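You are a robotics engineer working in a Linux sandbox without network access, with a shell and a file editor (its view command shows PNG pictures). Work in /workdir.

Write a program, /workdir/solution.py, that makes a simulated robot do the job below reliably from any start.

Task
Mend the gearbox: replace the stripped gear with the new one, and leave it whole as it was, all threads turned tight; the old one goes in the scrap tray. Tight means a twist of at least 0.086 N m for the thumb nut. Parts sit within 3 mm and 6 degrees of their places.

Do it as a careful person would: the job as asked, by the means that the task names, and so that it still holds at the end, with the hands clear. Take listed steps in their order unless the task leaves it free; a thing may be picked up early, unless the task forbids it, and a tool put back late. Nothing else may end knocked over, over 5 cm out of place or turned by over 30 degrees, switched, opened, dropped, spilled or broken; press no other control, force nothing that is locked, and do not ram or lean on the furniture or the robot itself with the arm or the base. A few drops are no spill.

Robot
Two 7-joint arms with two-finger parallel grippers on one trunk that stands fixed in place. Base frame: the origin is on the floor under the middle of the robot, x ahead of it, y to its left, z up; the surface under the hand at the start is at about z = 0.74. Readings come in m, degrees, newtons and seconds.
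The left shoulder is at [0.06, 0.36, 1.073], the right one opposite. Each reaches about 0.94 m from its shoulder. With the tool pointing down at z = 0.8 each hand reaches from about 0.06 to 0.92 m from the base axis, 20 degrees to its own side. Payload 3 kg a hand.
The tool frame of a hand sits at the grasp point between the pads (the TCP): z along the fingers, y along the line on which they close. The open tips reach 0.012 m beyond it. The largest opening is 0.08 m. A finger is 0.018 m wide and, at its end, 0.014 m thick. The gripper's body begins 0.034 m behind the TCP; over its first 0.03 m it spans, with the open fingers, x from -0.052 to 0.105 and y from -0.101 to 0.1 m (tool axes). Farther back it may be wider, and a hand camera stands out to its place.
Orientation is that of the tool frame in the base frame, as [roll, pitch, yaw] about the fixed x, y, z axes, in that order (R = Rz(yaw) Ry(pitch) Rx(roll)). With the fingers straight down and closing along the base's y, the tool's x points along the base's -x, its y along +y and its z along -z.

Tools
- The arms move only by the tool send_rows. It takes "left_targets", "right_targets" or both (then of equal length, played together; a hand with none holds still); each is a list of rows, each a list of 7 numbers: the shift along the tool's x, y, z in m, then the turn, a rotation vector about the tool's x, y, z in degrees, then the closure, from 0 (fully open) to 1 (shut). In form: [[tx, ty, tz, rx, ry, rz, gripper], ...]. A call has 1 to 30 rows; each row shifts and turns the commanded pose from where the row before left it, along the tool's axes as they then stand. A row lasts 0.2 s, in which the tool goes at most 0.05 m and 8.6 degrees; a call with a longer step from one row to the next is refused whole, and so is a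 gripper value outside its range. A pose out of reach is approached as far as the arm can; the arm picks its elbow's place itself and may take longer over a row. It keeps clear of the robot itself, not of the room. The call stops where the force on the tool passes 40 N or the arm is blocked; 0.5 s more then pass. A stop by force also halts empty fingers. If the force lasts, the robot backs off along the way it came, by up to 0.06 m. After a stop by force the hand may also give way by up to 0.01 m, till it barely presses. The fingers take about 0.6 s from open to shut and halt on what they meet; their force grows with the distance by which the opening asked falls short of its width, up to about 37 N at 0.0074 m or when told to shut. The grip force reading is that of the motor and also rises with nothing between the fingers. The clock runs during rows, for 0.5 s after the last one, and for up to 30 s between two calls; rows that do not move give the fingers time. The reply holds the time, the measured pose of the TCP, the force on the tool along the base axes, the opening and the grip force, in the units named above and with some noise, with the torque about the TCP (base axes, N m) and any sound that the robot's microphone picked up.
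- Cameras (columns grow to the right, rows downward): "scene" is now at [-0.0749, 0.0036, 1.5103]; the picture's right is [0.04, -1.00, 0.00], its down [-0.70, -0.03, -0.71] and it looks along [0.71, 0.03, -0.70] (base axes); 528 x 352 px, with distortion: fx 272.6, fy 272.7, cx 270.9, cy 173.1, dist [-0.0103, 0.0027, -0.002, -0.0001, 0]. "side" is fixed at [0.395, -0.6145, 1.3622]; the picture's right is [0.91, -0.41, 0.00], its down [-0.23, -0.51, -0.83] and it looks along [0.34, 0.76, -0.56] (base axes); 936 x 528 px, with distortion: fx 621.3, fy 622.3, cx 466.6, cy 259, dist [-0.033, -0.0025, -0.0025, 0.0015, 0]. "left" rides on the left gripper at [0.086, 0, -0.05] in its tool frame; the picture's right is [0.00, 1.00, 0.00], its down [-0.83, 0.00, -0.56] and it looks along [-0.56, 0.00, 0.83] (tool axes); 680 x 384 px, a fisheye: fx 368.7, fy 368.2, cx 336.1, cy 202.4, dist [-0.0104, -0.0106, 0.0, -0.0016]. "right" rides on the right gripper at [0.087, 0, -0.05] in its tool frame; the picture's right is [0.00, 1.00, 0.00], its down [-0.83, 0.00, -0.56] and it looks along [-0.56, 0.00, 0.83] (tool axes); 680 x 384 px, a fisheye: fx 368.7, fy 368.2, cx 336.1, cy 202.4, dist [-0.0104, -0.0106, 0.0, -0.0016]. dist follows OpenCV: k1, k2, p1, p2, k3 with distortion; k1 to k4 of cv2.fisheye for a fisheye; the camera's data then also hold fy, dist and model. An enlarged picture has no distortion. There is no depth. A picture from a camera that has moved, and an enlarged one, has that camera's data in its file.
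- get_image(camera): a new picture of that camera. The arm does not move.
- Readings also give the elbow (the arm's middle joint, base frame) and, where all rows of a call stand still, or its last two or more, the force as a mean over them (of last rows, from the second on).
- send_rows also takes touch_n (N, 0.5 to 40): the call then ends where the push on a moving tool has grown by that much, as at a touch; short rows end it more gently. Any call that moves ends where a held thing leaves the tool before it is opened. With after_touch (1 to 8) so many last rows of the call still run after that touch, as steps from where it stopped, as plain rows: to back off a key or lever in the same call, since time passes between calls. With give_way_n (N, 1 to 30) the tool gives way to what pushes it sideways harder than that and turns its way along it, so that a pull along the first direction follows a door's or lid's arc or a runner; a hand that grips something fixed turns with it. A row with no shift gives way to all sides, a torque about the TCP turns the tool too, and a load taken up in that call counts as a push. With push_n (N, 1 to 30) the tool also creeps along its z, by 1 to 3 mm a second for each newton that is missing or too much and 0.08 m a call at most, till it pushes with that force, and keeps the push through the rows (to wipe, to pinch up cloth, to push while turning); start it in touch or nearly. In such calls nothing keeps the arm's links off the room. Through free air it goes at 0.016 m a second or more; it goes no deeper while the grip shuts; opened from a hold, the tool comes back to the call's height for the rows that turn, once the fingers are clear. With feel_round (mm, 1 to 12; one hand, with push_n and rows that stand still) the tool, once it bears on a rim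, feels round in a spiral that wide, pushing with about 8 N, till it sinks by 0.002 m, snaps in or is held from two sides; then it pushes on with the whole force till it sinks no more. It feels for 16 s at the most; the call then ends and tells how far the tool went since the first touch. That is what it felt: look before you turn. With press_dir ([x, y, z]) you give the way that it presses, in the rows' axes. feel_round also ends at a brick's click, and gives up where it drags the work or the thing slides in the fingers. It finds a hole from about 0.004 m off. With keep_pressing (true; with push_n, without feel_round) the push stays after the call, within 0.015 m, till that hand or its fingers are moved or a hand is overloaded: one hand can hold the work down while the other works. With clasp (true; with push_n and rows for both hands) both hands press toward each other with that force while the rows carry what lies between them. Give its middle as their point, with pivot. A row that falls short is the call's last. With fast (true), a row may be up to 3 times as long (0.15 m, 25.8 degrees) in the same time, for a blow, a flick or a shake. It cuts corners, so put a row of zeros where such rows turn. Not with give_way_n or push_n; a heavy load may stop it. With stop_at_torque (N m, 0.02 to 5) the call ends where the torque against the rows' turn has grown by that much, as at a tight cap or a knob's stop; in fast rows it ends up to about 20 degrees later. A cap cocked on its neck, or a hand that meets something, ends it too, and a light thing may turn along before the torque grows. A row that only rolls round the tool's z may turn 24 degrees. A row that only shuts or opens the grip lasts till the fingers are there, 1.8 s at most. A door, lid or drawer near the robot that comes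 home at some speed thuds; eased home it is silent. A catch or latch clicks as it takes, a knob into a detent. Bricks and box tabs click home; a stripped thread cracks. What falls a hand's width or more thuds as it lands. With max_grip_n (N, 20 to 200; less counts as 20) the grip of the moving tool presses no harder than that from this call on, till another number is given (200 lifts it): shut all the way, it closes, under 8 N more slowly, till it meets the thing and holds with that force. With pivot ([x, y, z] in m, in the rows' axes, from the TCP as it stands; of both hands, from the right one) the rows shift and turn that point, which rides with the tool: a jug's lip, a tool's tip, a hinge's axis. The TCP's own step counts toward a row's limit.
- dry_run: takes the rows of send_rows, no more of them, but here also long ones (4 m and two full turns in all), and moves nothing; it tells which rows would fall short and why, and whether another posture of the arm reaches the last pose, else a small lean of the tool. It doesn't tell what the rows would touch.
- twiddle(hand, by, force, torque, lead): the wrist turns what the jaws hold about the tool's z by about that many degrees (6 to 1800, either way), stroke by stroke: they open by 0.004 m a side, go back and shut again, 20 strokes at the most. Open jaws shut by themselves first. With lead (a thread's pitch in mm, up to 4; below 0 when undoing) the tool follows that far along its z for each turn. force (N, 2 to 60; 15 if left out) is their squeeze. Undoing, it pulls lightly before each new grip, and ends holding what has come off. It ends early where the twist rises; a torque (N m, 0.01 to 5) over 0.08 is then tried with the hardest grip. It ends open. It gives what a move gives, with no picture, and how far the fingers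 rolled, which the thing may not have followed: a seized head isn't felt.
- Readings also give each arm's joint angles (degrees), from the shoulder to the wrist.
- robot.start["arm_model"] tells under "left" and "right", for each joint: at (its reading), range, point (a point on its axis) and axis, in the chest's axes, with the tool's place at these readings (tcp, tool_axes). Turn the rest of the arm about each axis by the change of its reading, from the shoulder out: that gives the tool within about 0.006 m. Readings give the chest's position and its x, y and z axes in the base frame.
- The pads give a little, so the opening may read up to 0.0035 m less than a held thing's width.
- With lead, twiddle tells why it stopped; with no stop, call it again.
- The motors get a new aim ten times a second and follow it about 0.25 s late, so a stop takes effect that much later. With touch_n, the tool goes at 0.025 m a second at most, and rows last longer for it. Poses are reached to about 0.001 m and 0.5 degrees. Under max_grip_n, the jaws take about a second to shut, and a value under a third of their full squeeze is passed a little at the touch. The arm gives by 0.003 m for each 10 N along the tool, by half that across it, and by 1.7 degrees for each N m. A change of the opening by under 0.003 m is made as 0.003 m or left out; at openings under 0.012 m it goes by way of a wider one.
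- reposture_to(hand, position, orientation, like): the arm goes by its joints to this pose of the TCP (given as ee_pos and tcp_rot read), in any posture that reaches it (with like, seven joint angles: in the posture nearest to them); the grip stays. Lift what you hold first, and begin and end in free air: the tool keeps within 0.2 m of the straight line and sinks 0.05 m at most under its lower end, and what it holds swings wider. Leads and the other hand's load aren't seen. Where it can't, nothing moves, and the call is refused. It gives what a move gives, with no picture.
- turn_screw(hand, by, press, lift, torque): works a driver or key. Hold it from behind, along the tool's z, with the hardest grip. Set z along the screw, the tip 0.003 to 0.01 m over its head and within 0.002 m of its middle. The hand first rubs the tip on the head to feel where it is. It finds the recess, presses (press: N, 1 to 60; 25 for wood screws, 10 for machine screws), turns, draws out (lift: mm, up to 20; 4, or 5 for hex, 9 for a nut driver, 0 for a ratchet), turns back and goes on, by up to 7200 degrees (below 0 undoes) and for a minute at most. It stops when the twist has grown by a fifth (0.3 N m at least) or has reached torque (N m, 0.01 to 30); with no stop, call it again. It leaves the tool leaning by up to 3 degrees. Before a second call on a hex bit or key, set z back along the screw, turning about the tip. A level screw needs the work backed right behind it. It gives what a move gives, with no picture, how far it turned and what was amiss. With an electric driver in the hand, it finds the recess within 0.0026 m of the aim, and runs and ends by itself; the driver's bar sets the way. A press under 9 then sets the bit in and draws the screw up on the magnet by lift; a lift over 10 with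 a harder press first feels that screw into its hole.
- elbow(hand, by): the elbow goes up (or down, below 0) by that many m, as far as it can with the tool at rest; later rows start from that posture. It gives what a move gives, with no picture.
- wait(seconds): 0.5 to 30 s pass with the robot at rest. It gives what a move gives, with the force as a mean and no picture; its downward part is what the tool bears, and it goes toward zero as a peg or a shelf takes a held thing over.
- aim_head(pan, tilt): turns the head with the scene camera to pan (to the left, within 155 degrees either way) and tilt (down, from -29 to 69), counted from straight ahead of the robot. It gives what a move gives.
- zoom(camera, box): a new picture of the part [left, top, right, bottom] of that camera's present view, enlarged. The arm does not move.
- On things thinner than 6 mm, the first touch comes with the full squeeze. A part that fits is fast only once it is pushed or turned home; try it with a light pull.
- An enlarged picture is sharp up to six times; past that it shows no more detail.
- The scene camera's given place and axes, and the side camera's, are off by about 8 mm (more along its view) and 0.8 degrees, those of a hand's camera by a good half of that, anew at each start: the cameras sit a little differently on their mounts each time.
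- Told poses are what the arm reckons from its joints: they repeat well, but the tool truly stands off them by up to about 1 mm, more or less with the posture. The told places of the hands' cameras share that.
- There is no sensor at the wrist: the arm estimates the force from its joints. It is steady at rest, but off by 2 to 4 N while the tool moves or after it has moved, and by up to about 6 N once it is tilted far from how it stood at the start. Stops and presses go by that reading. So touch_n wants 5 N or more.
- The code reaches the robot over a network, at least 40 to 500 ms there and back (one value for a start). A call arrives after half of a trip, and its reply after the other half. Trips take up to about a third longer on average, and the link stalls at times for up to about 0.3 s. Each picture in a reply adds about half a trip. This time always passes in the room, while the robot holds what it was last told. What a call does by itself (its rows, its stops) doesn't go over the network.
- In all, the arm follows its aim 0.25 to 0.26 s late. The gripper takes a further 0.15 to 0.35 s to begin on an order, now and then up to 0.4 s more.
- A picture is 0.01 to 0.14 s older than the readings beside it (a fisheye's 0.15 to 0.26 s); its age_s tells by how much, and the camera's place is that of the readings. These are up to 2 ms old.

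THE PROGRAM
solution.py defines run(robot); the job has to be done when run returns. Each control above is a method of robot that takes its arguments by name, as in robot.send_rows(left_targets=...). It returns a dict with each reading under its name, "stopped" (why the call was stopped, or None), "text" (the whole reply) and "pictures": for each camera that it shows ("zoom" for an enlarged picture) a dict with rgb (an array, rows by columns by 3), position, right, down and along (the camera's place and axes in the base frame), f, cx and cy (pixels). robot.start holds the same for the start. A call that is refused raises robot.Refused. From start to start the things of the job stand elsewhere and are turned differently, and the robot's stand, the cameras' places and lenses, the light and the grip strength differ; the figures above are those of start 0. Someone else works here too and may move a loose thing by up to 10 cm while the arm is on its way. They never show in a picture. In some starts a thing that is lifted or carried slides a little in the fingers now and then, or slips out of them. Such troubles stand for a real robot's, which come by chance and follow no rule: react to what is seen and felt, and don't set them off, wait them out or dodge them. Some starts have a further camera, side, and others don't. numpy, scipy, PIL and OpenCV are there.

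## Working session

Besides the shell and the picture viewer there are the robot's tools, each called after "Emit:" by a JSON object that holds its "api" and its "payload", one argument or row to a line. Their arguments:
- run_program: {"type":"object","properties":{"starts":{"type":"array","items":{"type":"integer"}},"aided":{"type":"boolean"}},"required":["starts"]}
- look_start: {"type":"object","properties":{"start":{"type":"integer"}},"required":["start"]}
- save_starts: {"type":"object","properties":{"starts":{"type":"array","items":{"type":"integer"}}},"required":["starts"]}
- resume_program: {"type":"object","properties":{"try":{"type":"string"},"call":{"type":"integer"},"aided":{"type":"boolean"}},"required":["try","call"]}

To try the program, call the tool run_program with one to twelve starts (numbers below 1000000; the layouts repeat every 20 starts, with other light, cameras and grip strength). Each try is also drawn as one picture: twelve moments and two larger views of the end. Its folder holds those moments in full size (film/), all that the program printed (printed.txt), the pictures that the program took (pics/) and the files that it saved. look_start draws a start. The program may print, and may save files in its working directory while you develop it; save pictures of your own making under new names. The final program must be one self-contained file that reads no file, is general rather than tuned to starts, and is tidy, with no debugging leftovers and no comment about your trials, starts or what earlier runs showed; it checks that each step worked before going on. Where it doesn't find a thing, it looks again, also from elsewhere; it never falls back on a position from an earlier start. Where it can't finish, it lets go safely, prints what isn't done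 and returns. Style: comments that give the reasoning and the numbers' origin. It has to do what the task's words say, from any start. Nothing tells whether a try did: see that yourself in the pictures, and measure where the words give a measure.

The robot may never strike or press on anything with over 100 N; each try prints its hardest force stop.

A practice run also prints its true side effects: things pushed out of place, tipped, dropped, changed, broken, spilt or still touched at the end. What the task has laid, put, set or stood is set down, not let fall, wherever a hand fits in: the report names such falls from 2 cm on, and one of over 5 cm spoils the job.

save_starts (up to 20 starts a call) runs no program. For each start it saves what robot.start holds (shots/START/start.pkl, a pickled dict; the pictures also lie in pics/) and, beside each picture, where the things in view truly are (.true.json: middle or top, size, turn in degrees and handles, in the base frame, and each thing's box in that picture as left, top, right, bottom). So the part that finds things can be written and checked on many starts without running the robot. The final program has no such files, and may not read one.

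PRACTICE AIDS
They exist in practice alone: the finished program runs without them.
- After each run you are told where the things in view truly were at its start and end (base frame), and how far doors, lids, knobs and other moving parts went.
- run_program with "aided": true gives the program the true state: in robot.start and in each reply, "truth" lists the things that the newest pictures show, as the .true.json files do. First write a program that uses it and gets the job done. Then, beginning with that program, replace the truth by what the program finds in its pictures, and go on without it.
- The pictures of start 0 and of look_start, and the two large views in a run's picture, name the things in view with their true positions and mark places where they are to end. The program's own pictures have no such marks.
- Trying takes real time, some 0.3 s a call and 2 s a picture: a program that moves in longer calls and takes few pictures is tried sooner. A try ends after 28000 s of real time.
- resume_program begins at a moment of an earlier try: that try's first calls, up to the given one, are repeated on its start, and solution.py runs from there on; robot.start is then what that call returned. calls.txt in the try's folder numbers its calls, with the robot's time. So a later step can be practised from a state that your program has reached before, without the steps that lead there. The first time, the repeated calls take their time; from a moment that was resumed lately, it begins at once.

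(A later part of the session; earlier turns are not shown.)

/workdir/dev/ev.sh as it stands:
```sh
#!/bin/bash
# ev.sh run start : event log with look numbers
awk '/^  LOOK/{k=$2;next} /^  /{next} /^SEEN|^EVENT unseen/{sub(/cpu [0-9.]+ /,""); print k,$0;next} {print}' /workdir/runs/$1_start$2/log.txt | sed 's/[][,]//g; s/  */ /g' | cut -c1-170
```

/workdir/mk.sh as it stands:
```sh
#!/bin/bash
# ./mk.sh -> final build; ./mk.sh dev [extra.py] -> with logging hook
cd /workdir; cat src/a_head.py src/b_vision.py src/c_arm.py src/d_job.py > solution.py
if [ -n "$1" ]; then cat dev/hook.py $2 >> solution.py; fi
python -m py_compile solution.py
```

```bash
cd /workdir && cat src/a_head.py src/c_arm.py
```

```text
"""Mend the gearbox: take it apart, swap the stripped gear for the new one, put it together.

The head camera tells roughly where things are. Before a part is gripped, a hand camera looks at
it from two opposite sides and its known outline is fitted to both pictures. Parts are set down
by touch, and each one that is put on is pressed with the fingertips to check its height. After a
setback the part is looked for afresh, and the step goes on from where it really lies.

Lengths are in m and angles in degrees. Sizes and heights are those of the gearbox's parts.
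"""
import math
from dataclasses import dataclass, field, replace
from functools import cached_property
from itertools import product

import cv2
import numpy as np
from scipy import ndimage
from scipy.optimize import least_squares, minimize
from scipy.spatial.transform import Rotation

TABLE_Z = 0.74      # as stated; a touch on the cover corrects it
UP = np.array([0.0, 0.0, 1.0])
TIP = 0.012         # how far the fingertips reach past the TCP
STUD_SPAN = 0.053   # from the gearbox's middle to each stud
STUD_TOP = 0.120    # over the table; nothing on the gearbox is higher
PITCH = 0.0008      # of the M5 studs
THREAD = 0.005      # how far a nut is screwed down after it has dropped over its stud
TRAVEL = 0.17       # TCP over the table: a gear that hangs 0.035 below it still clears the studs
LOOK = 0.16         # TCP over a part's top: the camera then sees 0.07 all round it
SPAN = 0.05         # how far from the expected place a close look searches
NEAR = 0.34         # from the shoulder, fingers down; the elbow is fully bent at about 0.3
REACH = 0.775       # and the arm is straight at about 0.8
LEANS = (0, -14, -28, 10, 20, 30, 42, 53)   # beyond these, camera or body are lower than the tips
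STROKE = 264        # one turn of a nut by the wrist: 11 rows of 24, within the joint's range
GRIP_N = 30
TIGHT_NM = 0.16     # the 0.086 asked for, with room for the noise of the wrist's torque
ROUNDS = 12         # attempts at one step; standing a tipped part up takes three or four

# Hue from and to, least and most saturation, once the table is balanced to grey. The bands are
# wide: yellow turns orange in the shade and greenish when overexposed, and glare pales any colour.
COLOURS = {"red": (-14, 14, 0.3, 1), "brown": (18, 38, 0.4, 1), "brass": (30, 64, 0.35, 1),
           "yellow": (20, 75, 0.35, 1), "blue": (205, 260, 0.2, 1),
           **dict.fromkeys(("grey", "white", "dark"), (-60, 300, 0, 0.25))}


class Setback(Exception):
    """A step did not work; it may be tried again."""


class Stuck(Exception):
    """The job cannot be finished."""


def unit(angle):
    return np.array([math.cos(math.radians(angle)), math.sin(math.radians(angle))])


def bearing(offset):
    return math.degrees(math.atan2(offset[1], offset[0]))


def distance(a, b):
    """Between places, as seen from above."""
    return np.linalg.norm(np.asarray(a)[..., :2] - np.asarray(b)[..., :2], axis=-1)


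def raised(place, z):
    return np.array([*place[:2], z])


def nearest(angle, to, period=360):
    """The angle, give or take whole periods, that is nearest to another."""
    return to + (angle - to + period / 2) % period - period / 2


def turned(heading, tilt=0.0):
    """Axes whose z is tipped by tilt toward the heading."""
    return Rotation.from_euler("ZY", [heading, tilt], degrees=True).as_matrix()


def spun(vector):
    return Rotation.from_rotvec(vector, degrees=True).as_matrix()


def tool_axes(yaw, lean=0.0):
    """Fingers down. At yaw 0 the camera is on the robot's side; a lean above 0 raises it."""
    return turned(yaw, 180 + lean)


def ring(radius, middle, count):
    """Points of a level circle, and its directions there."""
    angles = np.linspace(0, 2 * np.pi, count, endpoint=False) + np.pi / count
    out = np.column_stack([np.cos(angles), np.sin(angles), 0 * angles])
    return radius * out + middle, np.cross(UP, out)


def line(start, end, count):
    direction = np.subtract(end, start) / math.dist(start, end)
    return np.linspace(start, end, count), np.tile(direction, (count, 1))


def outline(radius, z, stretch):
    """Points and directions round a drum; round an oblong, its straight sides too."""
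    points, directions = ring(radius, [0, 0, z], 24 if any(stretch) else round(12 + 2500 * radius))
    edges = [(points + np.sign(points) * [*stretch, 0], directions)]
    if any(stretch):
        x, y = stretch
        for side in (-1, 1):
            edges += [line([-x, side * (y + radius), z], [x, side * (y + radius), z], 24),
                      line([side * (x + radius), -y, z], [side * (x + radius), y, z], 12)]
    return [np.vstack(part) for part in zip(*edges)]


@dataclass(frozen=True)
class Kind:
    colour: str
    drums: tuple    # cylinders from the foot up: (from, to, radius, toothed)
    bore: float     # radius
    width: float    # between the fingers
    grip: float     # TCP over the foot: tips clear of the floor, or of the gear's disc
    seat: float     # foot over the table when in place
    entry: float    # foot over the table when the part meets its shaft or stud
    doubt: tuple    # a fit that scores below is false, above it is sure; teeth score lower
    stretch: tuple = (0, 0)     # half of the straight sides that make a drum an oblong

    @property
    def height(self):
        return self.drums[-1][1]

    @property
    def toothed(self):
        return self.drums[0][3]

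    @cached_property
    def hull(self):
        """Points round both ends of each drum, from the part's middle."""
        return np.vstack([outline(radius, z - self.height / 2, self.stretch)[0]
                          for *ends, radius, _ in self.drums for z in ends])

    @property
    def radius(self):
        return distance(self.hull, 0 * UP).max()

    def depth(self, axes):
        """How far the lowest point is under the middle."""
        return -(self.hull @ axes[2]).min()

    @cached_property
    def balance(self):
        """The centre of mass over the floor, for each whole degree of tilt."""
        masses = [(high - low) * radius ** 2 for low, high, radius, _ in self.drums]
        centre = np.average([(low + high - self.height) / 2 for low, high, *_ in self.drums], weights=masses)
        return [self.depth(turned(0, tilt)) + centre * unit(tilt)[0] for tilt in range(181)]

    def settled(self, tilt):
        """The tilt at which the part comes to rest when it is let go: it rolls downhill."""
        lower = min(tilt, max(tilt - 1, 0), min(tilt + 1, 180), key=lambda tilt: self.balance[tilt])
        return tilt if lower == tilt else self.settled(lower)


KNOB = ((0, 0.002, 0.006, False), (0.002, 0.012, 0.0098, False))
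SHELL = ((0, 0.034, 0.010, False),)
SLEEVE = ((0, 0.010, 0.0068, False),)
WHEEL = ((0, 0.008, 0.0212, True), (0.008, 0.017, 0.0078, False))
IDLER = ((0, 0.010, 0.0189, True), (0.010, 0.018, 0.0082, True), (0.018, 0.028, 0.0066, False))
NUT = Kind("red", KNOB, 0.003, 0.0185, 0.0145, 0.106, 0.120, (0.57, 0.74))
COVER = Kind("blue", SHELL, 0.003, 0.0555, 0.026, 0.072, 0.089, (0.55, 0.75), (0.052, 0.018))
SPACER = Kind("brass", SLEEVE, 0.0037, 0.0127, 0.014, 0.092, 0.102, (0.55, 0.76))
OUTPUT = Kind("dark", WHEEL, 0.0033, 0.0146, 0.022, 0.075, 0.102, (0.58, 0.66))
OLD = Kind("brown", IDLER, 0.0027, 0.0136, 0.029, 0.065, 0.093, (0.5, 0.6))
NEW = Kind("white", IDLER, 0.0027, 0.0136, 0.029, 0.065, 0.093, (0.56, 0.65))

# The fixed pieces of the gearbox: middle along it, half length, half width, foot and top.
PLATE = (0, 0.084, 0.042, 0, 0.006)
LEGS = [(along, 0.004, 0.022, 0, 0.06) for along in (-0.058, 0.058)]
MOTOR = (0, 0.054, 0.016, 0.02, 0.06)
HOUSING = (0, 0.063, 0.03, 0.06, COVER.seat)


@dataclass
class Pose:
    middle: np.ndarray
    axes: np.ndarray = field(default_factory=lambda: np.eye(3))
    score: float = 0.0      # how well the pictures bear its edges out, up to 1
    weight: float = 0.0     # the same summed over the edges, so that explaining more counts
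    scale: float = 1.0      # how much larger it looks than it should

    @property
    def heading(self):
        return bearing(self.axes[:, 1]) - 90

    @property
    def tilt(self):
        return math.degrees(math.acos(np.clip(self.axes[2, 2], -1, 1)))

    @property
    def upright(self):
        return self.tilt < 6

    def flipped(self):
        return Pose(self.middle, self.axes * [1, -1, -1], self.score)


@dataclass
class Block:
    """Room that is taken: a box, widened by a radius round its upright edges."""
    middle: np.ndarray
    axes: np.ndarray
    half: tuple
    radius: float = 0.0

    def gap(self, points):
        """How far each point is outside; below 0 is inside."""
        over = np.abs((points - self.middle) @ self.axes) - self.half
        aside = distance(np.maximum(over, 0), 0 * UP) + np.minimum(over[..., :2].max(-1), 0)
        return np.maximum(aside - self.radius, over[..., 2])


def gaps(points, blocks):
    """How near the points come to each block."""
    return np.array([block.gap(points).min() for block in blocks])


def vacant(middles, blocks):
    """Whether a part's middle can be there; the smallest part is 0.01 high."""
    free = np.ones(middles.shape[:-1], bool)
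    for block in blocks:
        free &= block.gap(middles) > 0.003
    return free


@dataclass(eq=False)
class Part:
    name: str
    kind: Kind
    pose: Pose = None       # where it was last seen or left
    seat: Pose = None       # its place in the gearbox
    fallen: bool = False    # it left the fingers at that pose and has not been seen since
    grips: list = field(default_factory=list)   # that failed, each with where the part then lay
    drags: list = field(default_factory=list)   # the ways it was pulled, likewise

    def tried(self, attempts):
        """Those of the attempts that have left it where it lies now."""
        return [attempt for place, attempt in attempts if math.dist(place, self.pose.middle) < 0.01]

    @property
    def foot(self):
        return self.pose.middle[2] - self.kind.depth(self.pose.axes)

    @property
    def on_axis(self):
        """Whether it is over or on its own shaft or stud."""
        return self.pose.upright and distance(self.pose.middle, self.seat.middle) < 0.004

    def blocks(self):
        kind, pose = self.kind, self.pose
        return [Block(pose.middle + (low + high - kind.height) / 2 * pose.axes[:, 2], pose.axes,
                      (*kind.stretch, (high - low) / 2), radius) for low, high, radius, _ in kind.drums]


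# Moving


STILL = [0.0] * 6


class Arm:
    """One arm. Rows count from the commanded pose, so that pose is kept track of here."""

    def __init__(self, robot, readings, name):
        self.robot, self.readings, self.name = robot, readings, name
        self.side = 1 if name == "right" else -1
        self.shoulder = np.array([0.06, -0.36 * self.side])
        self.held = None            # the part in the fingers
        self.camera_error = None    # in tool axes, once measured
        self.rest_joints = None
        self.closure = 0.0
        self.resync()

    def read(self, key):
        return np.array(self.readings[f"{self.name}_{key}"], float)

    @property
    def pos(self):
        return self.read("ee_pos")

    @property
    def axes(self):
        return Rotation.from_euler("xyz", self.read("tcp_rot"), degrees=True).as_matrix()

    @property
    def opening(self):
        return float(self.read("opening"))

    def stretch(self, place):
        return distance(place, self.shoulder)

    def shortfall(self, place):
        """By how much the place is too near or too far for the upright hand."""
        return max(0, NEAR - self.stretch(place), self.stretch(place) - REACH)

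    def middle_yaw(self, place):
        """Mid-range of the wrist joint (-209 to 119) over the place; 139 either way is safe."""
        return bearing(place[:2] - self.shoulder) + 45 * self.side

    def strain(self, place, yaw, lean):
        """By how much a pose is beyond the arm, judged at the wrist, which is 0.21 up the hand.

        The wrist's joints let the hand point 35 degrees toward the shoulder and 50 away from it.
        """
        wrist = place - 0.21 * tool_axes(yaw, lean)[:, 2]
        outward = self.stretch(place) - self.stretch(wrist)
        return (max(0, self.shortfall(wrist) - 0.01) + (abs(yaw - self.middle_yaw(wrist)) > 139)
                + max(0, -outward - 0.12, outward - 0.16))

    def resync(self):
        self.aim, self.aim_axes = self.pos, self.axes

    def aim_angles(self):
        yaw = bearing(self.aim_axes[:, 1]) - 90
        return nearest(yaw, self.middle_yaw(self.aim)), math.degrees(math.asin(self.aim_axes[2, 0]))

    def call(self, tool, **args):
        try:
            reply = getattr(self.robot, tool)(**args)
        except self.robot.Refused as why:
            self.resync()
            raise Setback(f"{tool} was refused: {why}") from why
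        self.readings.update(reply)
        return reply

    def send(self, rows, **options):
        """Play rows of shift, turn and, if given, closure. Return why they were stopped, or None."""
        # The robot rounds to 0.1 mm and 0.1 degree. Rounding the running sums keeps that from
        # adding up, which matters for a thread's lead of 0.05 mm a row.
        grain = np.array([0.0001] * 3 + [0.1] * 3)
        steps = np.diff(np.round(np.cumsum([STILL] + [row[:6] for row in rows], 0) / grain), axis=0) * grain
        for first in range(0, len(rows), 30):
            batch, before = [], self.aim
            for row, step in zip(rows[first:first + 30], steps[first:]):
                self.closure = row[6] if len(row) > 6 else self.closure
                batch.append([*step.round(4).tolist(), float(self.closure)])
                self.aim = self.aim + self.aim_axes @ step[:3]
                self.aim_axes = self.aim_axes @ spun(step[3:])
            reply = self.call("send_rows", **{f"{self.name}_targets": batch}, **options)
            stop = reply["stopped"]
            # The pads' give takes up to 0.0035 off the narrowest width at which a part is held.
            lost = self.held and (self.opening < min(self.held.kind.width, self.held.kind.height) - 0.004
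                                  or "left the tool" in (stop or ""))
            if stop and "touch_n" in options and not lost:
                way = self.aim - before     # touches are only sought along straight lines
                self.aim = before + way * ((self.pos - before) @ way) / (way @ way + 1e-12)
            elif stop or "out of reach" in reply["text"]:
                self.resync()
            elif "push_n" in options:
                self.aim[2] = self.pos[2] - 0.0003 * options["push_n"]  # the arm's give
            if lost:
                part, self.held = self.held, None
                part.pose, part.fallen = Pose(self.pos, part.pose.axes), True
                raise Setback(f"the {part.name} has slipped out of the fingers")
            if stop:
                return stop
        return None

    def must(self, rows, **options):
        """Play rows that nothing should stop."""
        stop = self.send(rows, **options)
        if stop:
            raise Setback(f"the {self.name} arm was stopped: {stop}")

    def path(self, places, step, yaw=None, lean=None):
        """Rows along straight legs through the places; the first leg also takes the turn."""
        yaw0, lean0 = self.aim_angles()
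        yaw, lean = yaw0 if yaw is None else yaw, lean0 if lean is None else lean
        rest = Rotation.from_matrix(tool_axes(yaw0, lean0).T @ self.aim_axes).as_rotvec(degrees=True)
        turn = math.hypot(yaw - yaw0, lean - lean0) + np.linalg.norm(rest)
        rows, here, axes = [], self.aim, self.aim_axes
        for place in places:
            shift = np.asarray(place, float) - here
            count = max(1, math.ceil(np.linalg.norm(shift) / step), math.ceil(turn / 8.3))
            for share in np.arange(1, count + 1) / count:
                left = 1 - share if turn else 0.0
                after = tool_axes(yaw + left * (yaw0 - yaw), lean + left * (lean0 - lean)) @ spun(left * rest)
                rows.append([*axes.T @ shift / count,
                             *Rotation.from_matrix(axes.T @ after).as_rotvec(degrees=True)])
                axes = after
            here, turn = here + shift, 0.0
        return rows

    def move(self, *places, yaw=None, lean=None):
        """Go through free air, more slowly with a part in the fingers."""
        self.must(self.path(places, 0.025 if self.held else 0.04, yaw, lean))
        if np.linalg.norm(self.pos - self.aim) > 0.003:
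            self.resync()

    def rest(self):
        """Go aside, always in the same posture: left to itself the elbow wanders into the view."""
        self.move([0.3, -0.65 * self.side, 1.08], yaw=0, lean=0)
        joints = self.read("joint angles")
        if self.rest_joints is None:
            self.rest_joints = joints
        elif np.abs(joints - self.rest_joints).max() > 10:
            self.call("reposture_to", hand=self.name, position=self.pos.tolist(),
                      orientation=self.read("tcp_rot").tolist(), like=self.rest_joints.tolist())
            self.resync()

    def feel(self, place, force=6, expected=None):
        """Feel the way straight to the place. Return whether something is in the way.

        The force is only estimated, so a stop counts as a touch at the height at which one is
        expected, or when the hand gets no further at the next go. A stop takes 0.25 s, so the
        hand goes more slowly toward what it knows it will meet.
        """
        for _ in range(8):
            before = self.pos
            if not self.send(self.path([place], 0.0025 if expected else 0.004), touch_n=force):
                return False
            if math.dist(before, self.pos) < 0.0008 or (expected and abs(self.pos[2] - expected) < 0.0015):
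                break
        return True

    def roll(self, yaw):
        """Rows that turn the upright hand on the spot; such rows may take 24 degrees each."""
        turn = self.aim_angles()[0] - yaw
        count = math.ceil(abs(turn) / 23.8)
        return [[0, 0, 0, 0, 0, turn / count] for _ in range(count)]

    def set_gap(self, gap):
        """Have the fingers take this opening with the next rows."""
        self.held, self.closure = None, float(np.clip(1 - gap / 0.08, 0, 1))

    def open(self, gap):
        self.set_gap(gap)
        self.send([STILL])

    def take(self, part, least, most):
        """Shut the fingers. Return whether, by their opening, they have the part."""
        self.send([[*STILL, 1]], max_grip_n=GRIP_N)
        if least < self.opening < most:
            self.held = part
        return self.held is part

    def lift(self, way, force):
        """Pull lightly. Return whether what is gripped comes along; if not, it is not forced."""
        before = self.pos
        stop = self.send(self.path([self.aim + 0.006 * way], 0.003), touch_n=force)
        return not stop and (self.pos - before) @ way > 0.003

    def view(self, target, half):
        """An enlarged picture of what lies within about `half` of the target."""
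        camera = self.robot.start["pictures"][self.name]
        # The camera sits at (0.087, 0, -0.05) in the tool frame and is a fisheye: an angle off
        # its axis is a distance from the picture's centre.
        offset = self.axes.T @ (target - self.pos) - [0.087, 0, -0.05]
        *aside, ahead = np.array([[0, 1, 0], [-0.83, 0, -0.56], [-0.56, 0, 0.83]]) @ offset
        centre = [camera["cx"], camera["cy"]] + (camera["f"] * math.atan2(math.hypot(*aside), ahead)
                                                 * unit(bearing(aside)))
        size = np.array(camera["rgb"].shape[1::-1])
        radius = int(min(camera["f"] * half / np.linalg.norm(offset), size.min() // 2))
        column, row = (int(value) for value in np.clip(centre, radius, size - radius))
        reply = self.call("zoom", camera=self.name,
                          box=[column - radius, row - radius, column + radius, row + radius])
        return Closeup(reply["pictures"]["zoom"], self.axes, self.camera_error)


def hand_outline(gap):
    """Points on the hand, in tool axes: fingers, body, the box and the camera on it, and wrist."""
    points = [(x, side * (gap / 2 + y), z) for x in (-0.009, 0, 0.009) for side in (-1, 1)
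              for y, z in ((0, TIP), (0.007, TIP), (0.014, TIP), (0.014, -0.006), (0.026, -0.022))]
    points += [(x, y, z) for y in np.linspace(-0.1, 0.1, 21)
               for x, z in ((-0.019, -0.034), (0, -0.034), (0.019, -0.034), (-0.03, -0.09), (0.03, -0.09))]
    points += [(x, y, z) for y in (-0.016, -0.005, 0.005, 0.016)
               for x, z in ((-0.03, -0.046), (-0.041, -0.046), (-0.052, -0.046), (-0.052, -0.081))]
    points += [(x, y, z) for y in (-0.012, -0.004, 0.004, 0.012)
               for x, z in ((0.109, -0.069), (0.102, -0.06), (0.095, -0.05), (0.084, -0.056),
                            (0.073, -0.062), (0.06, -0.078), (0.045, -0.085))]
    return np.vstack([points, ring(0.055, [0, 0, -0.14], 12)[0], ring(0.06, [0, 0, -0.2], 12)[0]])


def hand_depth(lean):
    """How far the hand's lowest point is under the TCP: a fingertip, the box or the camera."""
    sin, cos = math.sin(math.radians(lean)), math.cos(math.radians(lean))
    return max(z * cos - x * sin for x, z in ((-0.009, TIP), (0.009, TIP), (-0.052, -0.046), (0.095, -0.05)))


@dataclass
class Grip:
    """A way to hold a part that lies at a pose."""
    kind: Kind
    pose: Pose
    place: np.ndarray       # of the TCP
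    yaw: float
    lean: float
    width: float            # of the part, between the fingers
    play: float = 0.021     # by how much the fingers are wider open than that
    slanted: bool = False   # the hand comes and goes along its fingers rather than vertically

    @property
    def way_out(self):
        return -tool_axes(self.yaw, self.lean)[:, 2] if self.slanted else UP

    @property
    def plain(self):
        """Whether hand and part are upright and in line, as they have to be to put it on."""
        return self.pose.upright and not self.lean and distance(self.place, self.pose.middle) < 0.003

    def held(self, yaw, lean):
        """The part's pose, counted from the TCP, when the hand has these angles."""
        turn = tool_axes(yaw, lean) @ tool_axes(self.yaw, self.lean).T
        return Pose(turn @ (self.pose.middle - self.place), turn @ self.pose.axes)

    def height(self, lean):
        """The TCP over the floor when the part touches it."""
        held = self.held(self.yaw, lean)
        return self.kind.depth(held.axes) - held.middle[2]

    def release(self):
        """The lean at which to let the part go, and a cost for its fall and the tilt that stays.

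        Beyond 53 degrees the hand meets the floor before a small part does. A part that is upside
        down cannot be turned up at one go, and is first stood on its side or end.
        """
        def cost(lean):
            tilt, balance = round(self.held(self.yaw, lean).tilt), self.kind.balance
            rest = self.kind.settled(min(tilt + 8, 180))    # 8 degrees to spare
            fall = abs(balance[tilt] - balance[rest]) + max(0, hand_depth(lean) - self.height(lean))
            return fall + rest / 2000

        lean = min((self.lean, *range(-28, 66, 3)), key=cost)
        return lean, cost(lean)

    def sweep(self):
        """Points that the hand passes through on its way to the part."""
        steps = [back * self.way_out + up * UP for back, up in
                 ((0, 0), (0.015, 0), (0.03, 0), (0.05, 0), (0.05, 0.025), (0.05, 0.05), (0.05, 0.08))]
        hand = hand_outline(self.width + self.play) @ tool_axes(self.yaw, self.lean).T
        return self.place + hand + np.array(steps)[:, None]
```

```bash
cd /workdir && sed -n 286,410p src/d_job.py
```

```text
                return False
        return abs(distance(*(nut.pose.middle for nut in self.nuts)) - 2 * STUD_SPAN) < 0.004

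    def mark_seat(self, part, xy):
        part.seat = Pose(raised(xy, self.table + part.kind.seat + part.kind.height / 2), self.box.axes)
        if part is not self.new:
            part.pose = part.seat

    def find_tray(self):
        """See the tray from where the hand is, which is about over its last known place."""
        view = self.arm.view(raised(self.tray, self.table), 0.2)
        self.tray = Survey(view, self.table + 0.015).tray()
        if self.tray is None:
            raise Setback("the scrap tray is not where it was")

    # Choosing a grip

    def blocks(self, part):
        """What stands round a part."""
        blocks = [self.slab(*sizes) for sizes in (PLATE, *LEGS, MOTOR, HOUSING)]
        blocks += [Block(raised(other.seat.middle, self.table), np.eye(3), (0, 0, other.kind.entry), 0.003)
                   for other in (*self.nuts, self.output, self.old)]                    # studs, shafts
        blocks += [block for other in self.others(part) for block in other.blocks()]
        if self.tray is not None and distance(self.tray, part.pose.middle) > 0.05:
            blocks.append(Block(raised(self.tray, self.table), np.eye(3), (0, 0, 0.022), 0.065))
        leaning = self.leaflet.axes @ turned(0, 27)
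        return blocks + [Block(self.leaflet.middle + 0.1 * leaning[:, 0], leaning, (0.1, 0.3, 0.3))]

    def cover_grips(self, part):
        """Across the width; anywhere along it, if need be."""
        pose, middle = part.pose, self.arm.middle_yaw(part.pose.middle)
        if abs(pose.axes[2, 1]) > 0.7:
            return      # it lies on its side
        shifts = (0, -0.025, 0.025, -0.048, 0.048)
        for turn, along, up, lean in product((0, 180), shifts, (0.009, -0.009), LEANS):
            # Turn 0 leaves it the same way round on the gearbox.
            yaw = nearest(pose.heading + self.work_yaw() - self.box.heading + turn, middle)
            grip = Grip(COVER, pose, pose.middle + pose.axes @ [along, 0, up], yaw, lean, COVER.width, 0.024)
            higher = (grip.place - pose.middle)[2]
            yield grip, 0.02 * (turn > 0 and grip.plain) + 0.1 * abs(along) - 0.2 * higher

    def grips(self, part):
        """Ways to take a round part as it lies, each with a cost for its drawbacks."""
        kind, pose, arm = part.kind, part.pose, self.arm
        middle, toward = arm.middle_yaw(pose.middle), bearing(pose.axes[:, 2])
        yaws = [nearest(toward, middle), nearest(toward + 180, middle), *middle + np.arange(-135, 136, 15)]
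        low, high, radius, _ = max(kind.drums, key=lambda drum: drum[2])
        for yaw, lean in product(yaws, LEANS):
            if pose.tilt < 25:  # by the hub
                place = pose.middle + (kind.grip - kind.height / 2) * pose.axes[:, 2]
                yield (Grip(kind, pose, place + (hand_depth(lean) - TIP) * UP, yaw, lean, kind.width),
                       0.00002 * abs(yaw - middle - 15 * arm.side))
                continue
            # Tipped: across the widest drum and square to the axis, so that leaning the hand
            # turns the axis up. A grip askew only serves to get the part into the open.
            centre = pose.middle + (low + high - kind.height) / 2 * pose.axes[:, 2]
            axes, z = tool_axes(yaw, lean), max(centre[2], part.foot + 0.0015 + hand_depth(lean))
            askew = abs(axes[:, 1] @ pose.axes[:, 2])
            for shift in (-0.004, 0, 0.004):
                place = raised(centre[:2] + shift * unit(yaw), z)
                across, _, along = (centre - place) @ axes
                hold = min(TIP - along, 0.009 - abs(across))    # how far the pads reach past the centre
                if hold > -0.001:
                    yield (Grip(kind, pose, place, yaw, lean, 2 * radius),
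                           0.03 * askew + 3 * max(0, 0.004 - hold) + 0.1 * abs(shift))

    def choose_grip(self, part):
        """The best grip that has not failed before, and how near the hand comes to anything."""
        arm, blocks, failed, options = self.arm, self.blocks(part), part.tried(part.grips), []
        if part is self.cover:
            blocks += part.blocks()
        for grip, cost in self.cover_grips(part) if part is self.cover else self.grips(part):
            cost += 10 * (arm.strain(grip.place, grip.yaw, grip.lean)
                          + max(0, self.table + hand_depth(grip.lean) - grip.place[2]))
            cost += 0.2 * sum(math.dist(grip.place, other.place) < 0.01
                              and abs(nearest(grip.yaw - other.yaw, 0, 180)) < 25 for other in failed)
            if part.pose.upright:
                cost += 0.008 * (not grip.plain) + 0.0002 * abs(grip.lean)
            else:
                cost += 0.4 * grip.release()[1]
            options += [(cost, grip), (cost + 0.015, replace(grip, play=0.008))]
            if grip.lean:
                options += [(cost + 0.01, replace(grip, slanted=True))]
        best = (math.inf, None, -1)
        for cost, grip in sorted(options, key=lambda option: option[0]):
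            if cost > best[0]:
                break
            room = gaps(grip.sweep(), blocks)
            cost += 20 * np.maximum(0.006 - room, 0).sum()
            if cost < best[0]:
                best = (cost, grip, room.min())
        return best[1:]

    # Taking and leaving

    def pick(self, part):
        """Take the part, which has just been located, and lift it."""
        arm, kind = self.arm, part.kind
        if part.on_axis:
            standing = Pose(part.pose.middle, self.box.axes)
            self.grip = Grip(kind, standing, standing.middle + (kind.grip - kind.height / 2) * UP,
                             self.work_yaw(), 0, kind.width)
        else:
            self.grip, room = self.choose_grip(part)
            # A tight grip is worth one try, and a tighter one once pulling has not helped.
            cramped = room < 0.004 * (len(part.tried(part.grips)) - len(part.tried(part.drags)) - 1)
            if not self.grip or (cramped and part.foot < self.table + 0.04):
                self.drag(part)
                raise Setback(f"the {part.name} had to be pulled clear first")
        if part.on_axis and kind is NUT:
            self.unscrew(part)
        else:
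            self.close_on(part, self.grip)
        self.rise()

    def close_on(self, part, grip):
        arm, start = self.arm, grip.place + 0.05 * grip.way_out
        arm.set_gap(grip.width + grip.play)
        self.travel(start, max(start[2], self.ceiling), grip.yaw, grip.lean)
        part.grips.append((part.pose.middle, grip))
        if arm.feel(start, 12):
            raise Setback(f"the hand does not get to the {part.name}")
        arm.feel(grip.place)
        least, most = grip.width - 0.002, grip.width
        if not part.pose.upright:   # the fingers may catch it anywhere, even from corner to corner
```

```bash
cd /workdir && cut -c1-260 runs/034_start208/calls.txt | sed -n 215,330p
```

```text
215 504.3 s send_rows
216 505.5 s send_rows
217 506.3 s send_rows
218 508.3 s send_rows
219 510.1 s send_rows
220 511.2 s send_rows
221 512.2 s send_rows
222 514.7 s send_rows
223 515.5 s send_rows
224 515.6 s zoom
225 518.1 s send_rows
226 518.2 s zoom
227 521.2 s send_rows
228 522.0 s send_rows
229 522.1 s zoom
230 524.6 s send_rows
231 524.7 s zoom
232 527.6 s send_rows
233 528.4 s send_rows
234 528.5 s zoom
235 531.0 s send_rows
236 531.1 s zoom
237 533.7 s send_rows
238 534.9 s send_rows
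239 538.1 s send_rows
240 539.7 s send_rows
241 541.1 s send_rows
242 542.3 s send_rows
243 543.5 s send_rows
244 546.0 s send_rows
245 547.1 s send_rows
246 553.4 s send_rows
247 554.6 s send_rows
248 555.4 s send_rows
249 557.2 s send_rows
250 558.8 s send_rows
251 559.9 s send_rows
252 560.9 s send_rows
253 563.4 s send_rows
254 564.2 s send_rows
255 564.3 s zoom
256 567.0 s send_rows
257 567.1 s zoom
258 570.7 s send_rows
259 571.9 s send_rows
260 575.1 s send_rows
261 577.2 s send_rows
262 578.5 s send_rows
263 579.7 s send_rows
264 580.9 s send_rows
265 583.5 s send_rows
266 584.6 s send_rows
267 590.0 s send_rows
268 591.1 s send_rows
269 591.9 s send_rows
270 593.7 s send_rows
271 595.4 s send_rows
272 596.6 s send_rows
273 597.6 s send_rows
274 600.0 s send_rows
275 600.8 s send_rows
276 600.9 s zoom
277 603.5 s send_rows
278 603.5 s zoom
279 607.1 s send_rows
280 608.4 s send_rows
281 611.6 s send_rows
282 613.4 s send_rows
283 614.6 s send_rows
284 615.8 s send_rows
285 617.1 s send_rows
286 619.9 s send_rows
287 621.0 s send_rows
288 627.2 s send_rows
289 628.2 s send_rows
290 629.0 s send_rows
291 630.8 s send_rows
292 632.5 s send_rows
293 633.7 s send_rows
294 634.7 s send_rows
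295 637.1 s send_rows
296 637.9 s send_rows
297 638.0 s zoom
298 640.5 s send_rows
299 640.6 s zoom
300 644.2 s send_rows
301 645.4 s send_rows
302 648.6 s send_rows
303 651.1 s send_rows
304 652.4 s send_rows
305 653.5 s send_rows
306 654.8 s send_rows
307 657.4 s send_rows
308 658.5 s send_rows
309 663.6 s send_rows
310 664.8 s send_rows
311 665.6 s send_rows
312 667.8 s send_rows
313 669.5 s send_rows
314 670.6 s send_rows
315 671.6 s send_rows
316 674.1 s send_rows
317 674.9 s send_rows
318 675.0 s zoom
319 677.5 s send_rows
320 677.6 s zoom
321 681.2 s send_rows
322 682.4 s send_rows
323 685.6 s send_rows
324 687.9 s send_rows
325 689.1 s send_rows
326 690.3 s send_rows
327 691.5 s send_rows
328 694.2 s send_rows
329 695.3 s send_rows
330 701.2 s send_rows
```

```bash
cd /workdir && cp -r src src_v4 && ./mk.sh dev && python dev/smoke.py; cat dev/e.sh; cat dev/raw.sh; cat dev/hook.py | head -90
```

```text
GRIP cover yaw -90 lean 0 at [440. 170. 766.] play 0.024 slant 0 release 0 room 11.8 cpu 0.0
FELT cover 0.0
STEP put_on thumb nut t 0.0 call 269
SEEN thumb nut left at [440.  54.] 0.74 [440.0, 54.0, 746.0] h-90 t0 s0.90 cpu 0.3 
GRIP thumb nut yaw -99 lean 0 at [440.  54. 754.] play 0.021 slant 0 release 0 room 20.3 cpu 0.0
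FELT thumb nut -0.0
STEP put_on thumb nut t 0.0 call 301
SEEN thumb nut left at [442.  -6.] 0.74 [442.0, -6.0, 746.0] h-90 t0 s0.90 cpu 0.3 
GRIP thumb nut yaw -104 lean 0 at [442.  -6. 754.] play 0.021 slant 0 release 0 room 17.8 cpu 0.0
FELT thumb nut -0.0
STEP scrap stripped gear t 0.0 call 333
SEEN stripped gear left at [ 629. -105.] 0.744 [629.2, -104.7, 758.0] h-90 t0 s0.90 cpu 0.3 
The gearbox is mended.
415 log lines
#!/bin/bash
# e.sh run start [from-regex] [n]: compact event log
dev/ev.sh $1 $2 | sed -n "/${3:-BOX}/,\$p" | grep -v "^STEP" | sed 's/ cpu [0-9.]*//; s/thumb nut/nut/g; s/EVENT //; s/setback in [a-z_]* /! /; s/has slipped out of the fingers/SLIPPED/; s/stripped gear/old/g; s/output gear/out/g; s/new gear/new/g; s/\. / /g; s/ play 0.021//; s/ slant 0//; s/ at [-0-9]* [-0-9]* 0\.[0-9]* \([0-9]\)/ \1/; s/\([0-9][0-9][0-9]\)\.[0-9]/\1/g; s/SEEN //; s/tilt /t/; s/TRUE/T/' | uniq | cut -c1-120 | head -n ${4:-60}
#!/bin/bash
# raw.sh run start first last : calls first..last
awk -v a=$3 -v b=$4 '/^  #/{n=substr($1,2)+0} n>=a&&n<=b{print}' /workdir/runs/$1_start$2/log.txt | sed 's/[][,]//g; s/(the readings are from after the stop)//; s/stopped in row/row/; s/the force on the tool changed by as much as was asked.*/touch/; s/ hand)/)/; s/send //' | cut -c1-${5:-200}


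# ---- development hook (not in the final program)
import pickle, time, traceback, os
from PIL import Image
class Spy:
    def __init__(s, robot):
        s.r=robot; s.start=robot.start; s.Refused=robot.Refused; s.log=open('log.txt','w'); s.n=0; s.truth=robot.start.get('truth',[]); s.pics=[]; s.t=0; s.cap=1700
    def note(s,*a): print(*a,file=s.log,flush=True)
    def __getattr__(s,name):
        f=getattr(s.r,name)
        def g(**k):
            try: o=f(**k)
            except s.Refused as e: s.note('REFUSED',name,e,k); raise
            if s.t>s.cap: raise TimeoutError('cap')
            s.n+=1; s.t=o.get('time_s',s.t)
            if 'truth' in o: s.truth=o['truth']
            if name=='zoom': s.pics.append((s.n,k['camera'],o['pictures']['zoom'])); s.pics=s.pics[-4:]; s.note('  #%d zoom'%s.n,k['camera'],k['box'])
            h=k.get('hand') or ('left' if 'left_targets' in k else 'right' if 'right_targets' in k else None)
            if h:
                extra=[l for l in o['text'].split('\n') if not l.startswith(('left_','right_','time_s','chest','head pan','stopped in row','right joints','left joints','stops so far'))]
                s.note('  #%d'%s.n,name[:4],h[0],len(k.get(h+'_targets',[])),{a:b for a,b in k.items() if 'targets' not in a and a!='hand'} or '','t',o.get('time_s'),o.get(h+'_ee_pos'),o.get(h+'_tcp_rot'),'F',o.get(h+'_contact_force'),'op',o.get(h+'_opening'),'J',[round(x) for x in o.get(h+'_joint angles',[])],'STOP '+o['stopped'] if o['stopped'] else '',' / '.join(extra))
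            return o
        return g
def _fmt(p): return p and p.middle is not None and '%s h%.0f t%.0f s%.2f'%((p.middle*1000).round(1).tolist(),p.heading,p.tilt,p.score)
_NAMES={'cover':'gearbox cover','spacer':'brass spacer'}
def _wrap(name):
    f=getattr(Job,name)
    def g(s,*a,**k):
        r=s.robot; part=next((x for x in a if isinstance(x,Part)),None)
        if name in('take_off','scrap','put_on'): r.note('STEP',name,part.name,'t',r.t,'call',r.n)
        t0=time.process_time()
        try: o=f(s,*a,**k)
        except Setback as e:
            if name in('take_off','scrap','put_on','free_hand'): r.note('EVENT setback in',name,e)
            raise
        if name=='inspect':
            T=[t for t in r.truth if t['name']==_NAMES.get(part.name,part.name) and 'centre' in t]; T.sort(key=lambda t:distance(t['centre'],part.pose.middle if o else a[1]))
            r.note('SEEN' if o else 'EVENT unseen',part.name,s.arm.name,'at',(a[1][:2]*1000).round(),round(a[2],3),_fmt(part.pose) if o else '','cpu %.1f'%(time.process_time()-t0),T and 'TRUE %s y%.0f tilt %s'%(T[0]['centre'],T[0]['yaw'],T[0]['tilt']) or '')
        if name=='look':
            s.k=getattr(s,'k',0)+1; tag='k%03d'%s.k
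            for i,v in enumerate(o): Image.fromarray(v.rgb.astype(np.uint8)).save('%s_%d.png'%(tag,i))
            pickle.dump({'pics':[{q:w for q,w in p[2].items() if q!='rgb'} for p in r.pics[-2:]],'eyes':[v.eye for v in o],'axes':[v.hand_axes for v in o],'target':a[0],'half':a[1],'truth':r.truth,'table':s.table},open(tag+'.pkl','wb')); r.note('  LOOK',tag)
        if name=='choose_grip': g=o[0]; r.note('GRIP',part.name,g and 'yaw %.0f lean %s at %s play %s slant %s release %s'%(g.yaw,g.lean,(g.place*1000).round(),g.play,int(g.slanted),g.release()[0]),'room %.1f cpu %.1f'%(o[1]*1000,time.process_time()-t0))
        if name=='drag': r.note('DRAG',s.arm.pos)
        if name=='set_down' and not s.grip.plain: r.note('DOWN',s.arm.pos,s.grip.release())
        if name=='feel_top': r.note('FELT',part.name,round(o*1000,1))
        if name=='find_gearbox': r.note('BOX',_fmt(s.box),'table',s.table,'head',s.head_error.round(3),'tray',s.tray,'leaflet',_fmt(s.leaflet),[x.camera_error.round(4) for x in s.arms])
        return o
    setattr(Job,name,g)
for _n in('take_off','scrap','put_on','free_hand','inspect','look','choose_grip','feel_top','find_gearbox','drag','set_down'): _wrap(_n)
def experiment(job): job.mend()
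def run(robot):
    spy=Spy(robot); job=Job(spy); job.robot=spy
    try: experiment(job)
    except Exception as e:
        spy.note(traceback.format_exc()); print('CRASH',repr(e)[:200])
```

Emit:
{"api": "run_program", "payload": {
  "starts": [208],
  "aided": true
}}

```text
start 208: the program ran to its end; ended at 811 s after 300 calls; force stops 0; side effects: none; picture: runs/035_start208/film.png
truly, at the start (base frame, m): new gear middle [0.492, -0.124, 0.754], turned -140.0 degrees; gearbox cover middle [0.592, -0.096, 0.829], turned -90.0 degrees; thumb nut middle [0.592, -0.043, 0.852], turned -90.0 degrees; thumb nut middle [0.592, -0.149, 0.852], turned -90.0 degrees; scrap tray top [0.524, -0.27, 0.744], turned 90.0 degrees; scrap tray middle [0.524, -0.27, 0.751], turned -90.0 degrees; inner ring middle [0.58, -0.406, 0.753], turned -90.0 degrees; rear rim half middle [0.58, -0.499, 0.773], turned -90.0 degrees; crawler tyre middle [0.71, -0.451, 0.76], turned -90.0 degrees
truly, at the end (base frame, m): new gear middle [0.592, -0.087, 0.819], turned -93.0 degrees; gearbox cover middle [0.593, -0.096, 0.829], turned -90.0 degrees; thumb nut middle [0.592, -0.043, 0.852], turned 7.0 degrees; thumb nut middle [0.592, -0.149, 0.852], turned 7.0 degrees; stripped gear middle [0.523, -0.268, 0.758], turned -90.0 degrees; scrap tray top [0.524, -0.27, 0.744], turned 90.0 degrees; spot lamp middle [0.492, 0.49, 0.765], turned -90.0 degrees; model jerry can middle [0.559, 0.53, 0.772], turned -90.0 degrees; spot lamp middle [0.492, 0.44, 0.765], turned -90.0 degrees; model jerry can middle [0.559, 0.462, 0.772], turned -90.0 degrees; spot lamp middle [0.492, 0.39, 0.765], turned -90.0 degrees
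The gearbox is mended.
```

```bash
cd /workdir && ls runs/034_start208/pics | grep png | tr '\n' ' '; ls runs/034_start208/film; sed -n 150,216p runs/034_start208/calls.txt | tr '\n' ';'; echo; grep -n "FELT\|STEP" runs/035_start208/log.txt | cut -c1-100
```

```text
000_left.png 000_right.png 000_scene.png 000_side.png 005_zoom.png 009_zoom.png 011_zoom.png 018_zoom.png 020_zoom.png 024_zoom.png 026_zoom.png 036_zoom.png 039_zoom.png 042_zoom.png 045_zoom.png 076_zoom.png 079_zoom.png 105_zoom.png 107_zoom.png 122_zoom.png 124_zoom.png 127_zoom.png 129_zoom.png 144_zoom.png 146_zoom.png 161_zoom.png 163_zoom.png 172_zoom.png 179_zoom.png 181_zoom.png 182_zoom.png 185_zoom.png 188_zoom.png 205_zoom.png 207_zoom.png 225_zoom.png 227_zoom.png 241_zoom.png 243_zoom.png 265_zoom.png 267_zoom.png 270_zoom.png 272_zoom.png 275_zoom.png 277_zoom.png 297_zoom.png 299_zoom.png 319_zoom.png 322_zoom.png 342_zoom.png 344_zoom.png 364_zoom.png 366_zoom.png 386_zoom.png 388_zoom.png 408_zoom.png 410_zoom.png 430_zoom.png 433_zoom.png 450_zoom.png 452_zoom.png 473_zoom.png 475_zoom.png 00_0s.png
01_42s.png
02_66s.png
03_110s.png
04_144s.png
05_225s.png
06_282s.png
07_393s.png
08_487s.png
09_672s.png
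10_789s.png
11_888s.png
150 367.1 s send_rows;151 367.2 s zoom;152 369.7 s send_rows;153 369.8 s zoom;154 373.7 s send_rows;155 378.9 s send_rows;156 382.1 s send_rows;157 383.9 s send_rows;158 385.1 s send_rows;159 386.9 s send_rows;160 389.1 s send_rows;161 393.4 s send_rows;162 394.6 s send_rows;163 395.4 s send_rows;164 398.0 s send_rows;165 400.1 s send_rows;166 401.1 s send_rows;167 403.8 s send_rows;168 404.7 s send_rows;169 404.8 s zoom;170 407.3 s send_rows;171 407.4 s zoom;172 410.9 s send_rows;173 416.4 s send_rows;174 419.7 s send_rows;175 421.8 s send_rows;176 423.0 s send_rows;177 424.9 s send_rows;178 427.5 s send_rows;179 431.8 s send_rows;180 433.0 s send_rows;181 433.8 s send_rows;182 435.8 s send_rows;183 437.9 s send_rows;184 439.1 s send_rows;185 441.7 s send_rows;186 442.5 s send_rows;187 442.6 s zoom;188 445.1 s send_rows;189 445.2 s zoom;190 448.6 s send_rows;191 454.7 s send_rows;192 458.2 s send_rows;193 459.0 s send_rows;194 460.3 s send_rows;195 461.3 s send_rows;196 462.3 s send_rows;197 464.9 s wait;198 466.1 s send_rows;199 467.6 s send_rows;200 470.3 s send_rows;201 471.1 s send_rows;202 471.2 s zoom;203 473.7 s send_rows;204 473.8 s zoom;205 476.7 s send_rows;206 482.7 s send_rows;207 486.2 s send_rows;208 487.0 s send_rows;209 488.8 s send_rows;210 490.0 s send_rows;211 491.8 s send_rows;212 494.2 s send_rows;213 497.0 s send_rows;214 498.1 s send_rows;215 504.3 s send_rows;216 505.5 s send_rows;
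33:FELT cover -1.6
42:STEP take_off thumb nut t 56.6 call 32
67:STEP take_off thumb nut t 148.0 call 54
92:STEP take_off cover t 240.4 call 76
117:STEP take_off spacer t 277.3 call 96
135:STEP take_off output gear t 304.5 call 111
153:STEP scrap stripped gear t 334.9 call 126
173:STEP scrap stripped gear t 365.1 call 143
182:STEP put_on new gear t 370.6 call 149
204:FELT new gear 0.2
205:STEP put_on output gear t 408.2 call 167
227:FELT output gear 0.3
228:STEP put_on spacer t 446.4 call 185
251:FELT spacer 0.2
252:STEP put_on cover t 483.7 call 204
274:FELT cover 0.2
275:STEP put_on thumb nut t 523.6 call 222
315:FELT thumb nut 0.3
316:STEP put_on thumb nut t 661.6 call 258
355:FELT thumb nut 0.5
356:STEP scrap stripped gear t 799.4 call 293
```

View /workdir/runs/034_start208/film.png

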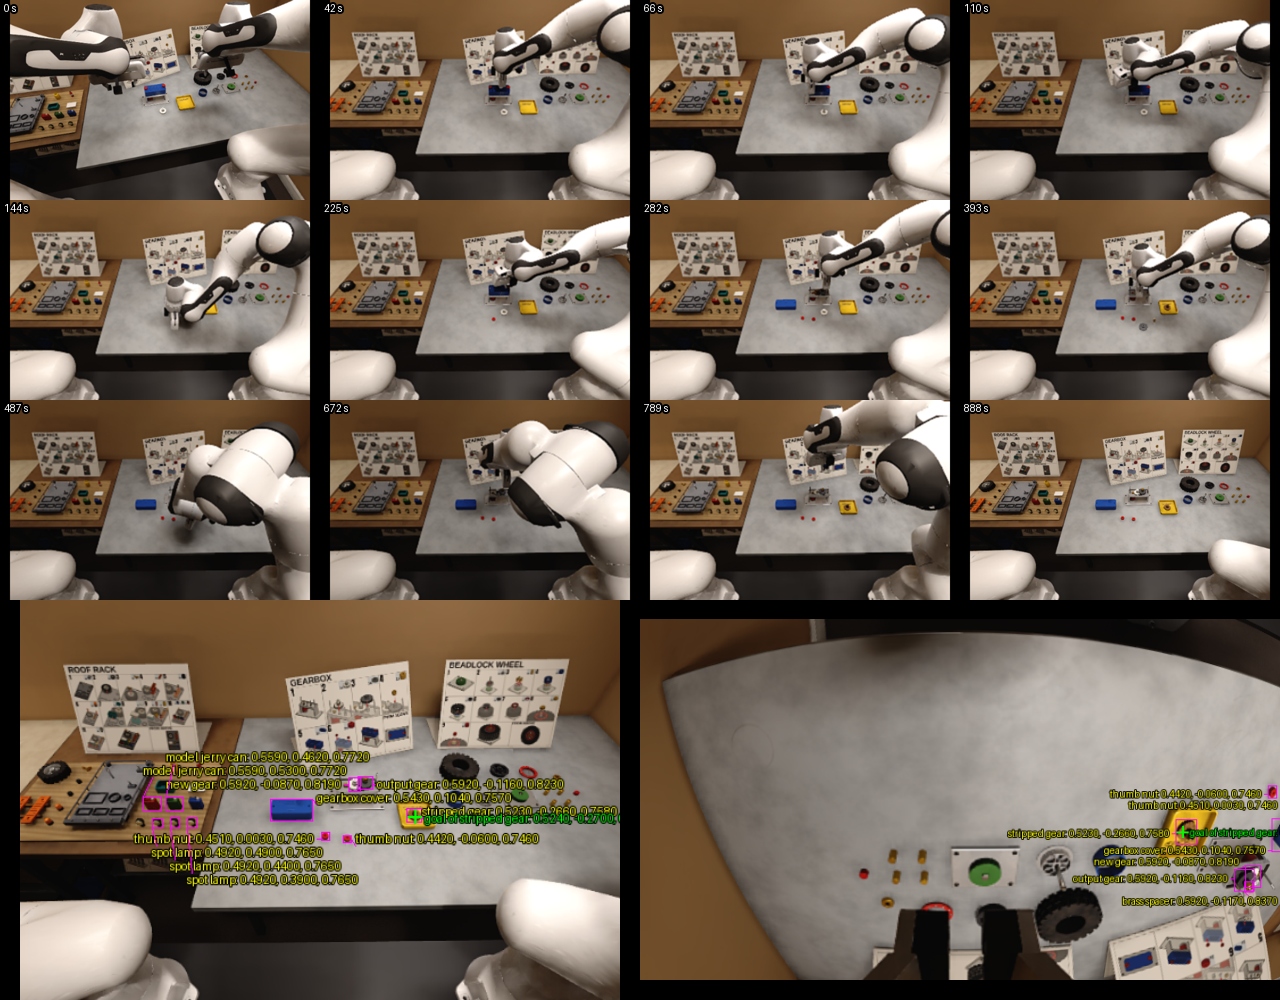

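```bash
cd /workdir && cp solution.py /tmp/sol_dev.py && cat > solution.py <<'EOF'
def run(robot):
    s = robot.start
    print(s.get("text", "")[:1500])
    for t in s.get("truth", []):
        if "spacer" in t["name"] or "output" in t["name"]:
            print(t["name"], t.get("centre"), t.get("tilt"))
EOF
echo ok
```

```text
ok
```

Emit:
{"api": "resume_program", "payload": {
  "try": "034_start208",
  "call": 193,
  "aided": true
}}

```text
start 208: the program ran to its end; ended at 459 s after 0 calls; force stops 0; side effects: none; picture: runs/036_start208/film.png
truly, at the start (base frame, m): new gear middle [0.492, -0.124, 0.754], turned -140.0 degrees; gearbox cover middle [0.592, -0.096, 0.829], turned -90.0 degrees; thumb nut middle [0.592, -0.043, 0.852], turned -90.0 degrees; thumb nut middle [0.592, -0.149, 0.852], turned -90.0 degrees; scrap tray top [0.524, -0.27, 0.744], turned 90.0 degrees; scrap tray middle [0.524, -0.27, 0.751], turned -90.0 degrees; inner ring middle [0.58, -0.406, 0.753], turned -90.0 degrees; rear rim half middle [0.58, -0.499, 0.773], turned -90.0 degrees; crawler tyre middle [0.71, -0.451, 0.76], turned -90.0 degrees
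truly, at the end (base frame, m): new gear middle [0.592, -0.087, 0.819], turned -93.0 degrees; brass spacer middle [0.434, -0.177, 0.745], turned -90.0 degrees; gearbox cover middle [0.543, 0.104, 0.757], turned -90.0 degrees; thumb nut middle [0.442, -0.06, 0.746], turned 45.0 degrees; thumb nut middle [0.451, 0.003, 0.746], turned 44.0 degrees; stripped gear middle [0.523, -0.266, 0.758], turned -90.0 degrees; scrap tray top [0.524, -0.27, 0.744], turned 90.0 degrees; scrap tray middle [0.524, -0.27, 0.751], turned -90.0 degrees; inner ring middle [0.58, -0.406, 0.753], turned -90.0 degrees; rear rim half middle [0.58, -0.499, 0.773], turned -90.0 degrees; crawler tyre middle [0.71, -0.451, 0.76], turned -90.0 degrees; spot lamp middle [0.492, 0.49, 0.765], turned -90.0 degrees; model jerry can middle [0.559, 0.53, 0.772], turned -90.0 degrees; spot lamp middle [0.492, 0.44, 0.765], turned -90.0 degrees; gearbox leaflet middle [0.872, -0.093, 0.873], turned -74.0 degrees; model jerry can middle [0.559, 0.462, 0.772], turned -90.0 degrees
time_s: 459.0
left_ee_pos: [0.3005, 0.6492, 1.0802]
left_tcp_rot: [179.8, 0.3, 179.9]
left_contact_force: [-0.5, 0.1, -1.4]
left_ft_torque: [-0.28, -0.37, -0.18]
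left_opening: 0.0799
left_grasp_force: 0.1
left_joint angles: [-1.1, -43.4, -43.0, 146.3, -29.8, 70.6, -24.8]
left_elbow: [-0.114, 0.4129, 1.3441]
right_ee_pos: [0.436, -0.177, 0.754]
right_tcp_rot: [-179.9, -0.1, -93.9]
right_contact_force: [1.1, -0.9, 3.2]
right_ft_torque: [0.28, 0.2, 0.15]
right_opening: 0.034
right_grasp_force: 0.0
right_joint angles: [-107.0, -31.2, 144.4, 144.1, 61.8, 19.9, -104.9]
right_elbow: [0.17, -0.1631, 1.3091]
right joints allow a turn about the tool's z of: [230.0, -120.0]
chest position: [-0.0001, 0.0, 1.0729]
chest axes: [[1.0, 0.0, 0.0001], [0.0, 1.0, 0.0], [-0.0001, 0.0, 1.0]]
head pan, tilt: [-0.1, 48.0]
```

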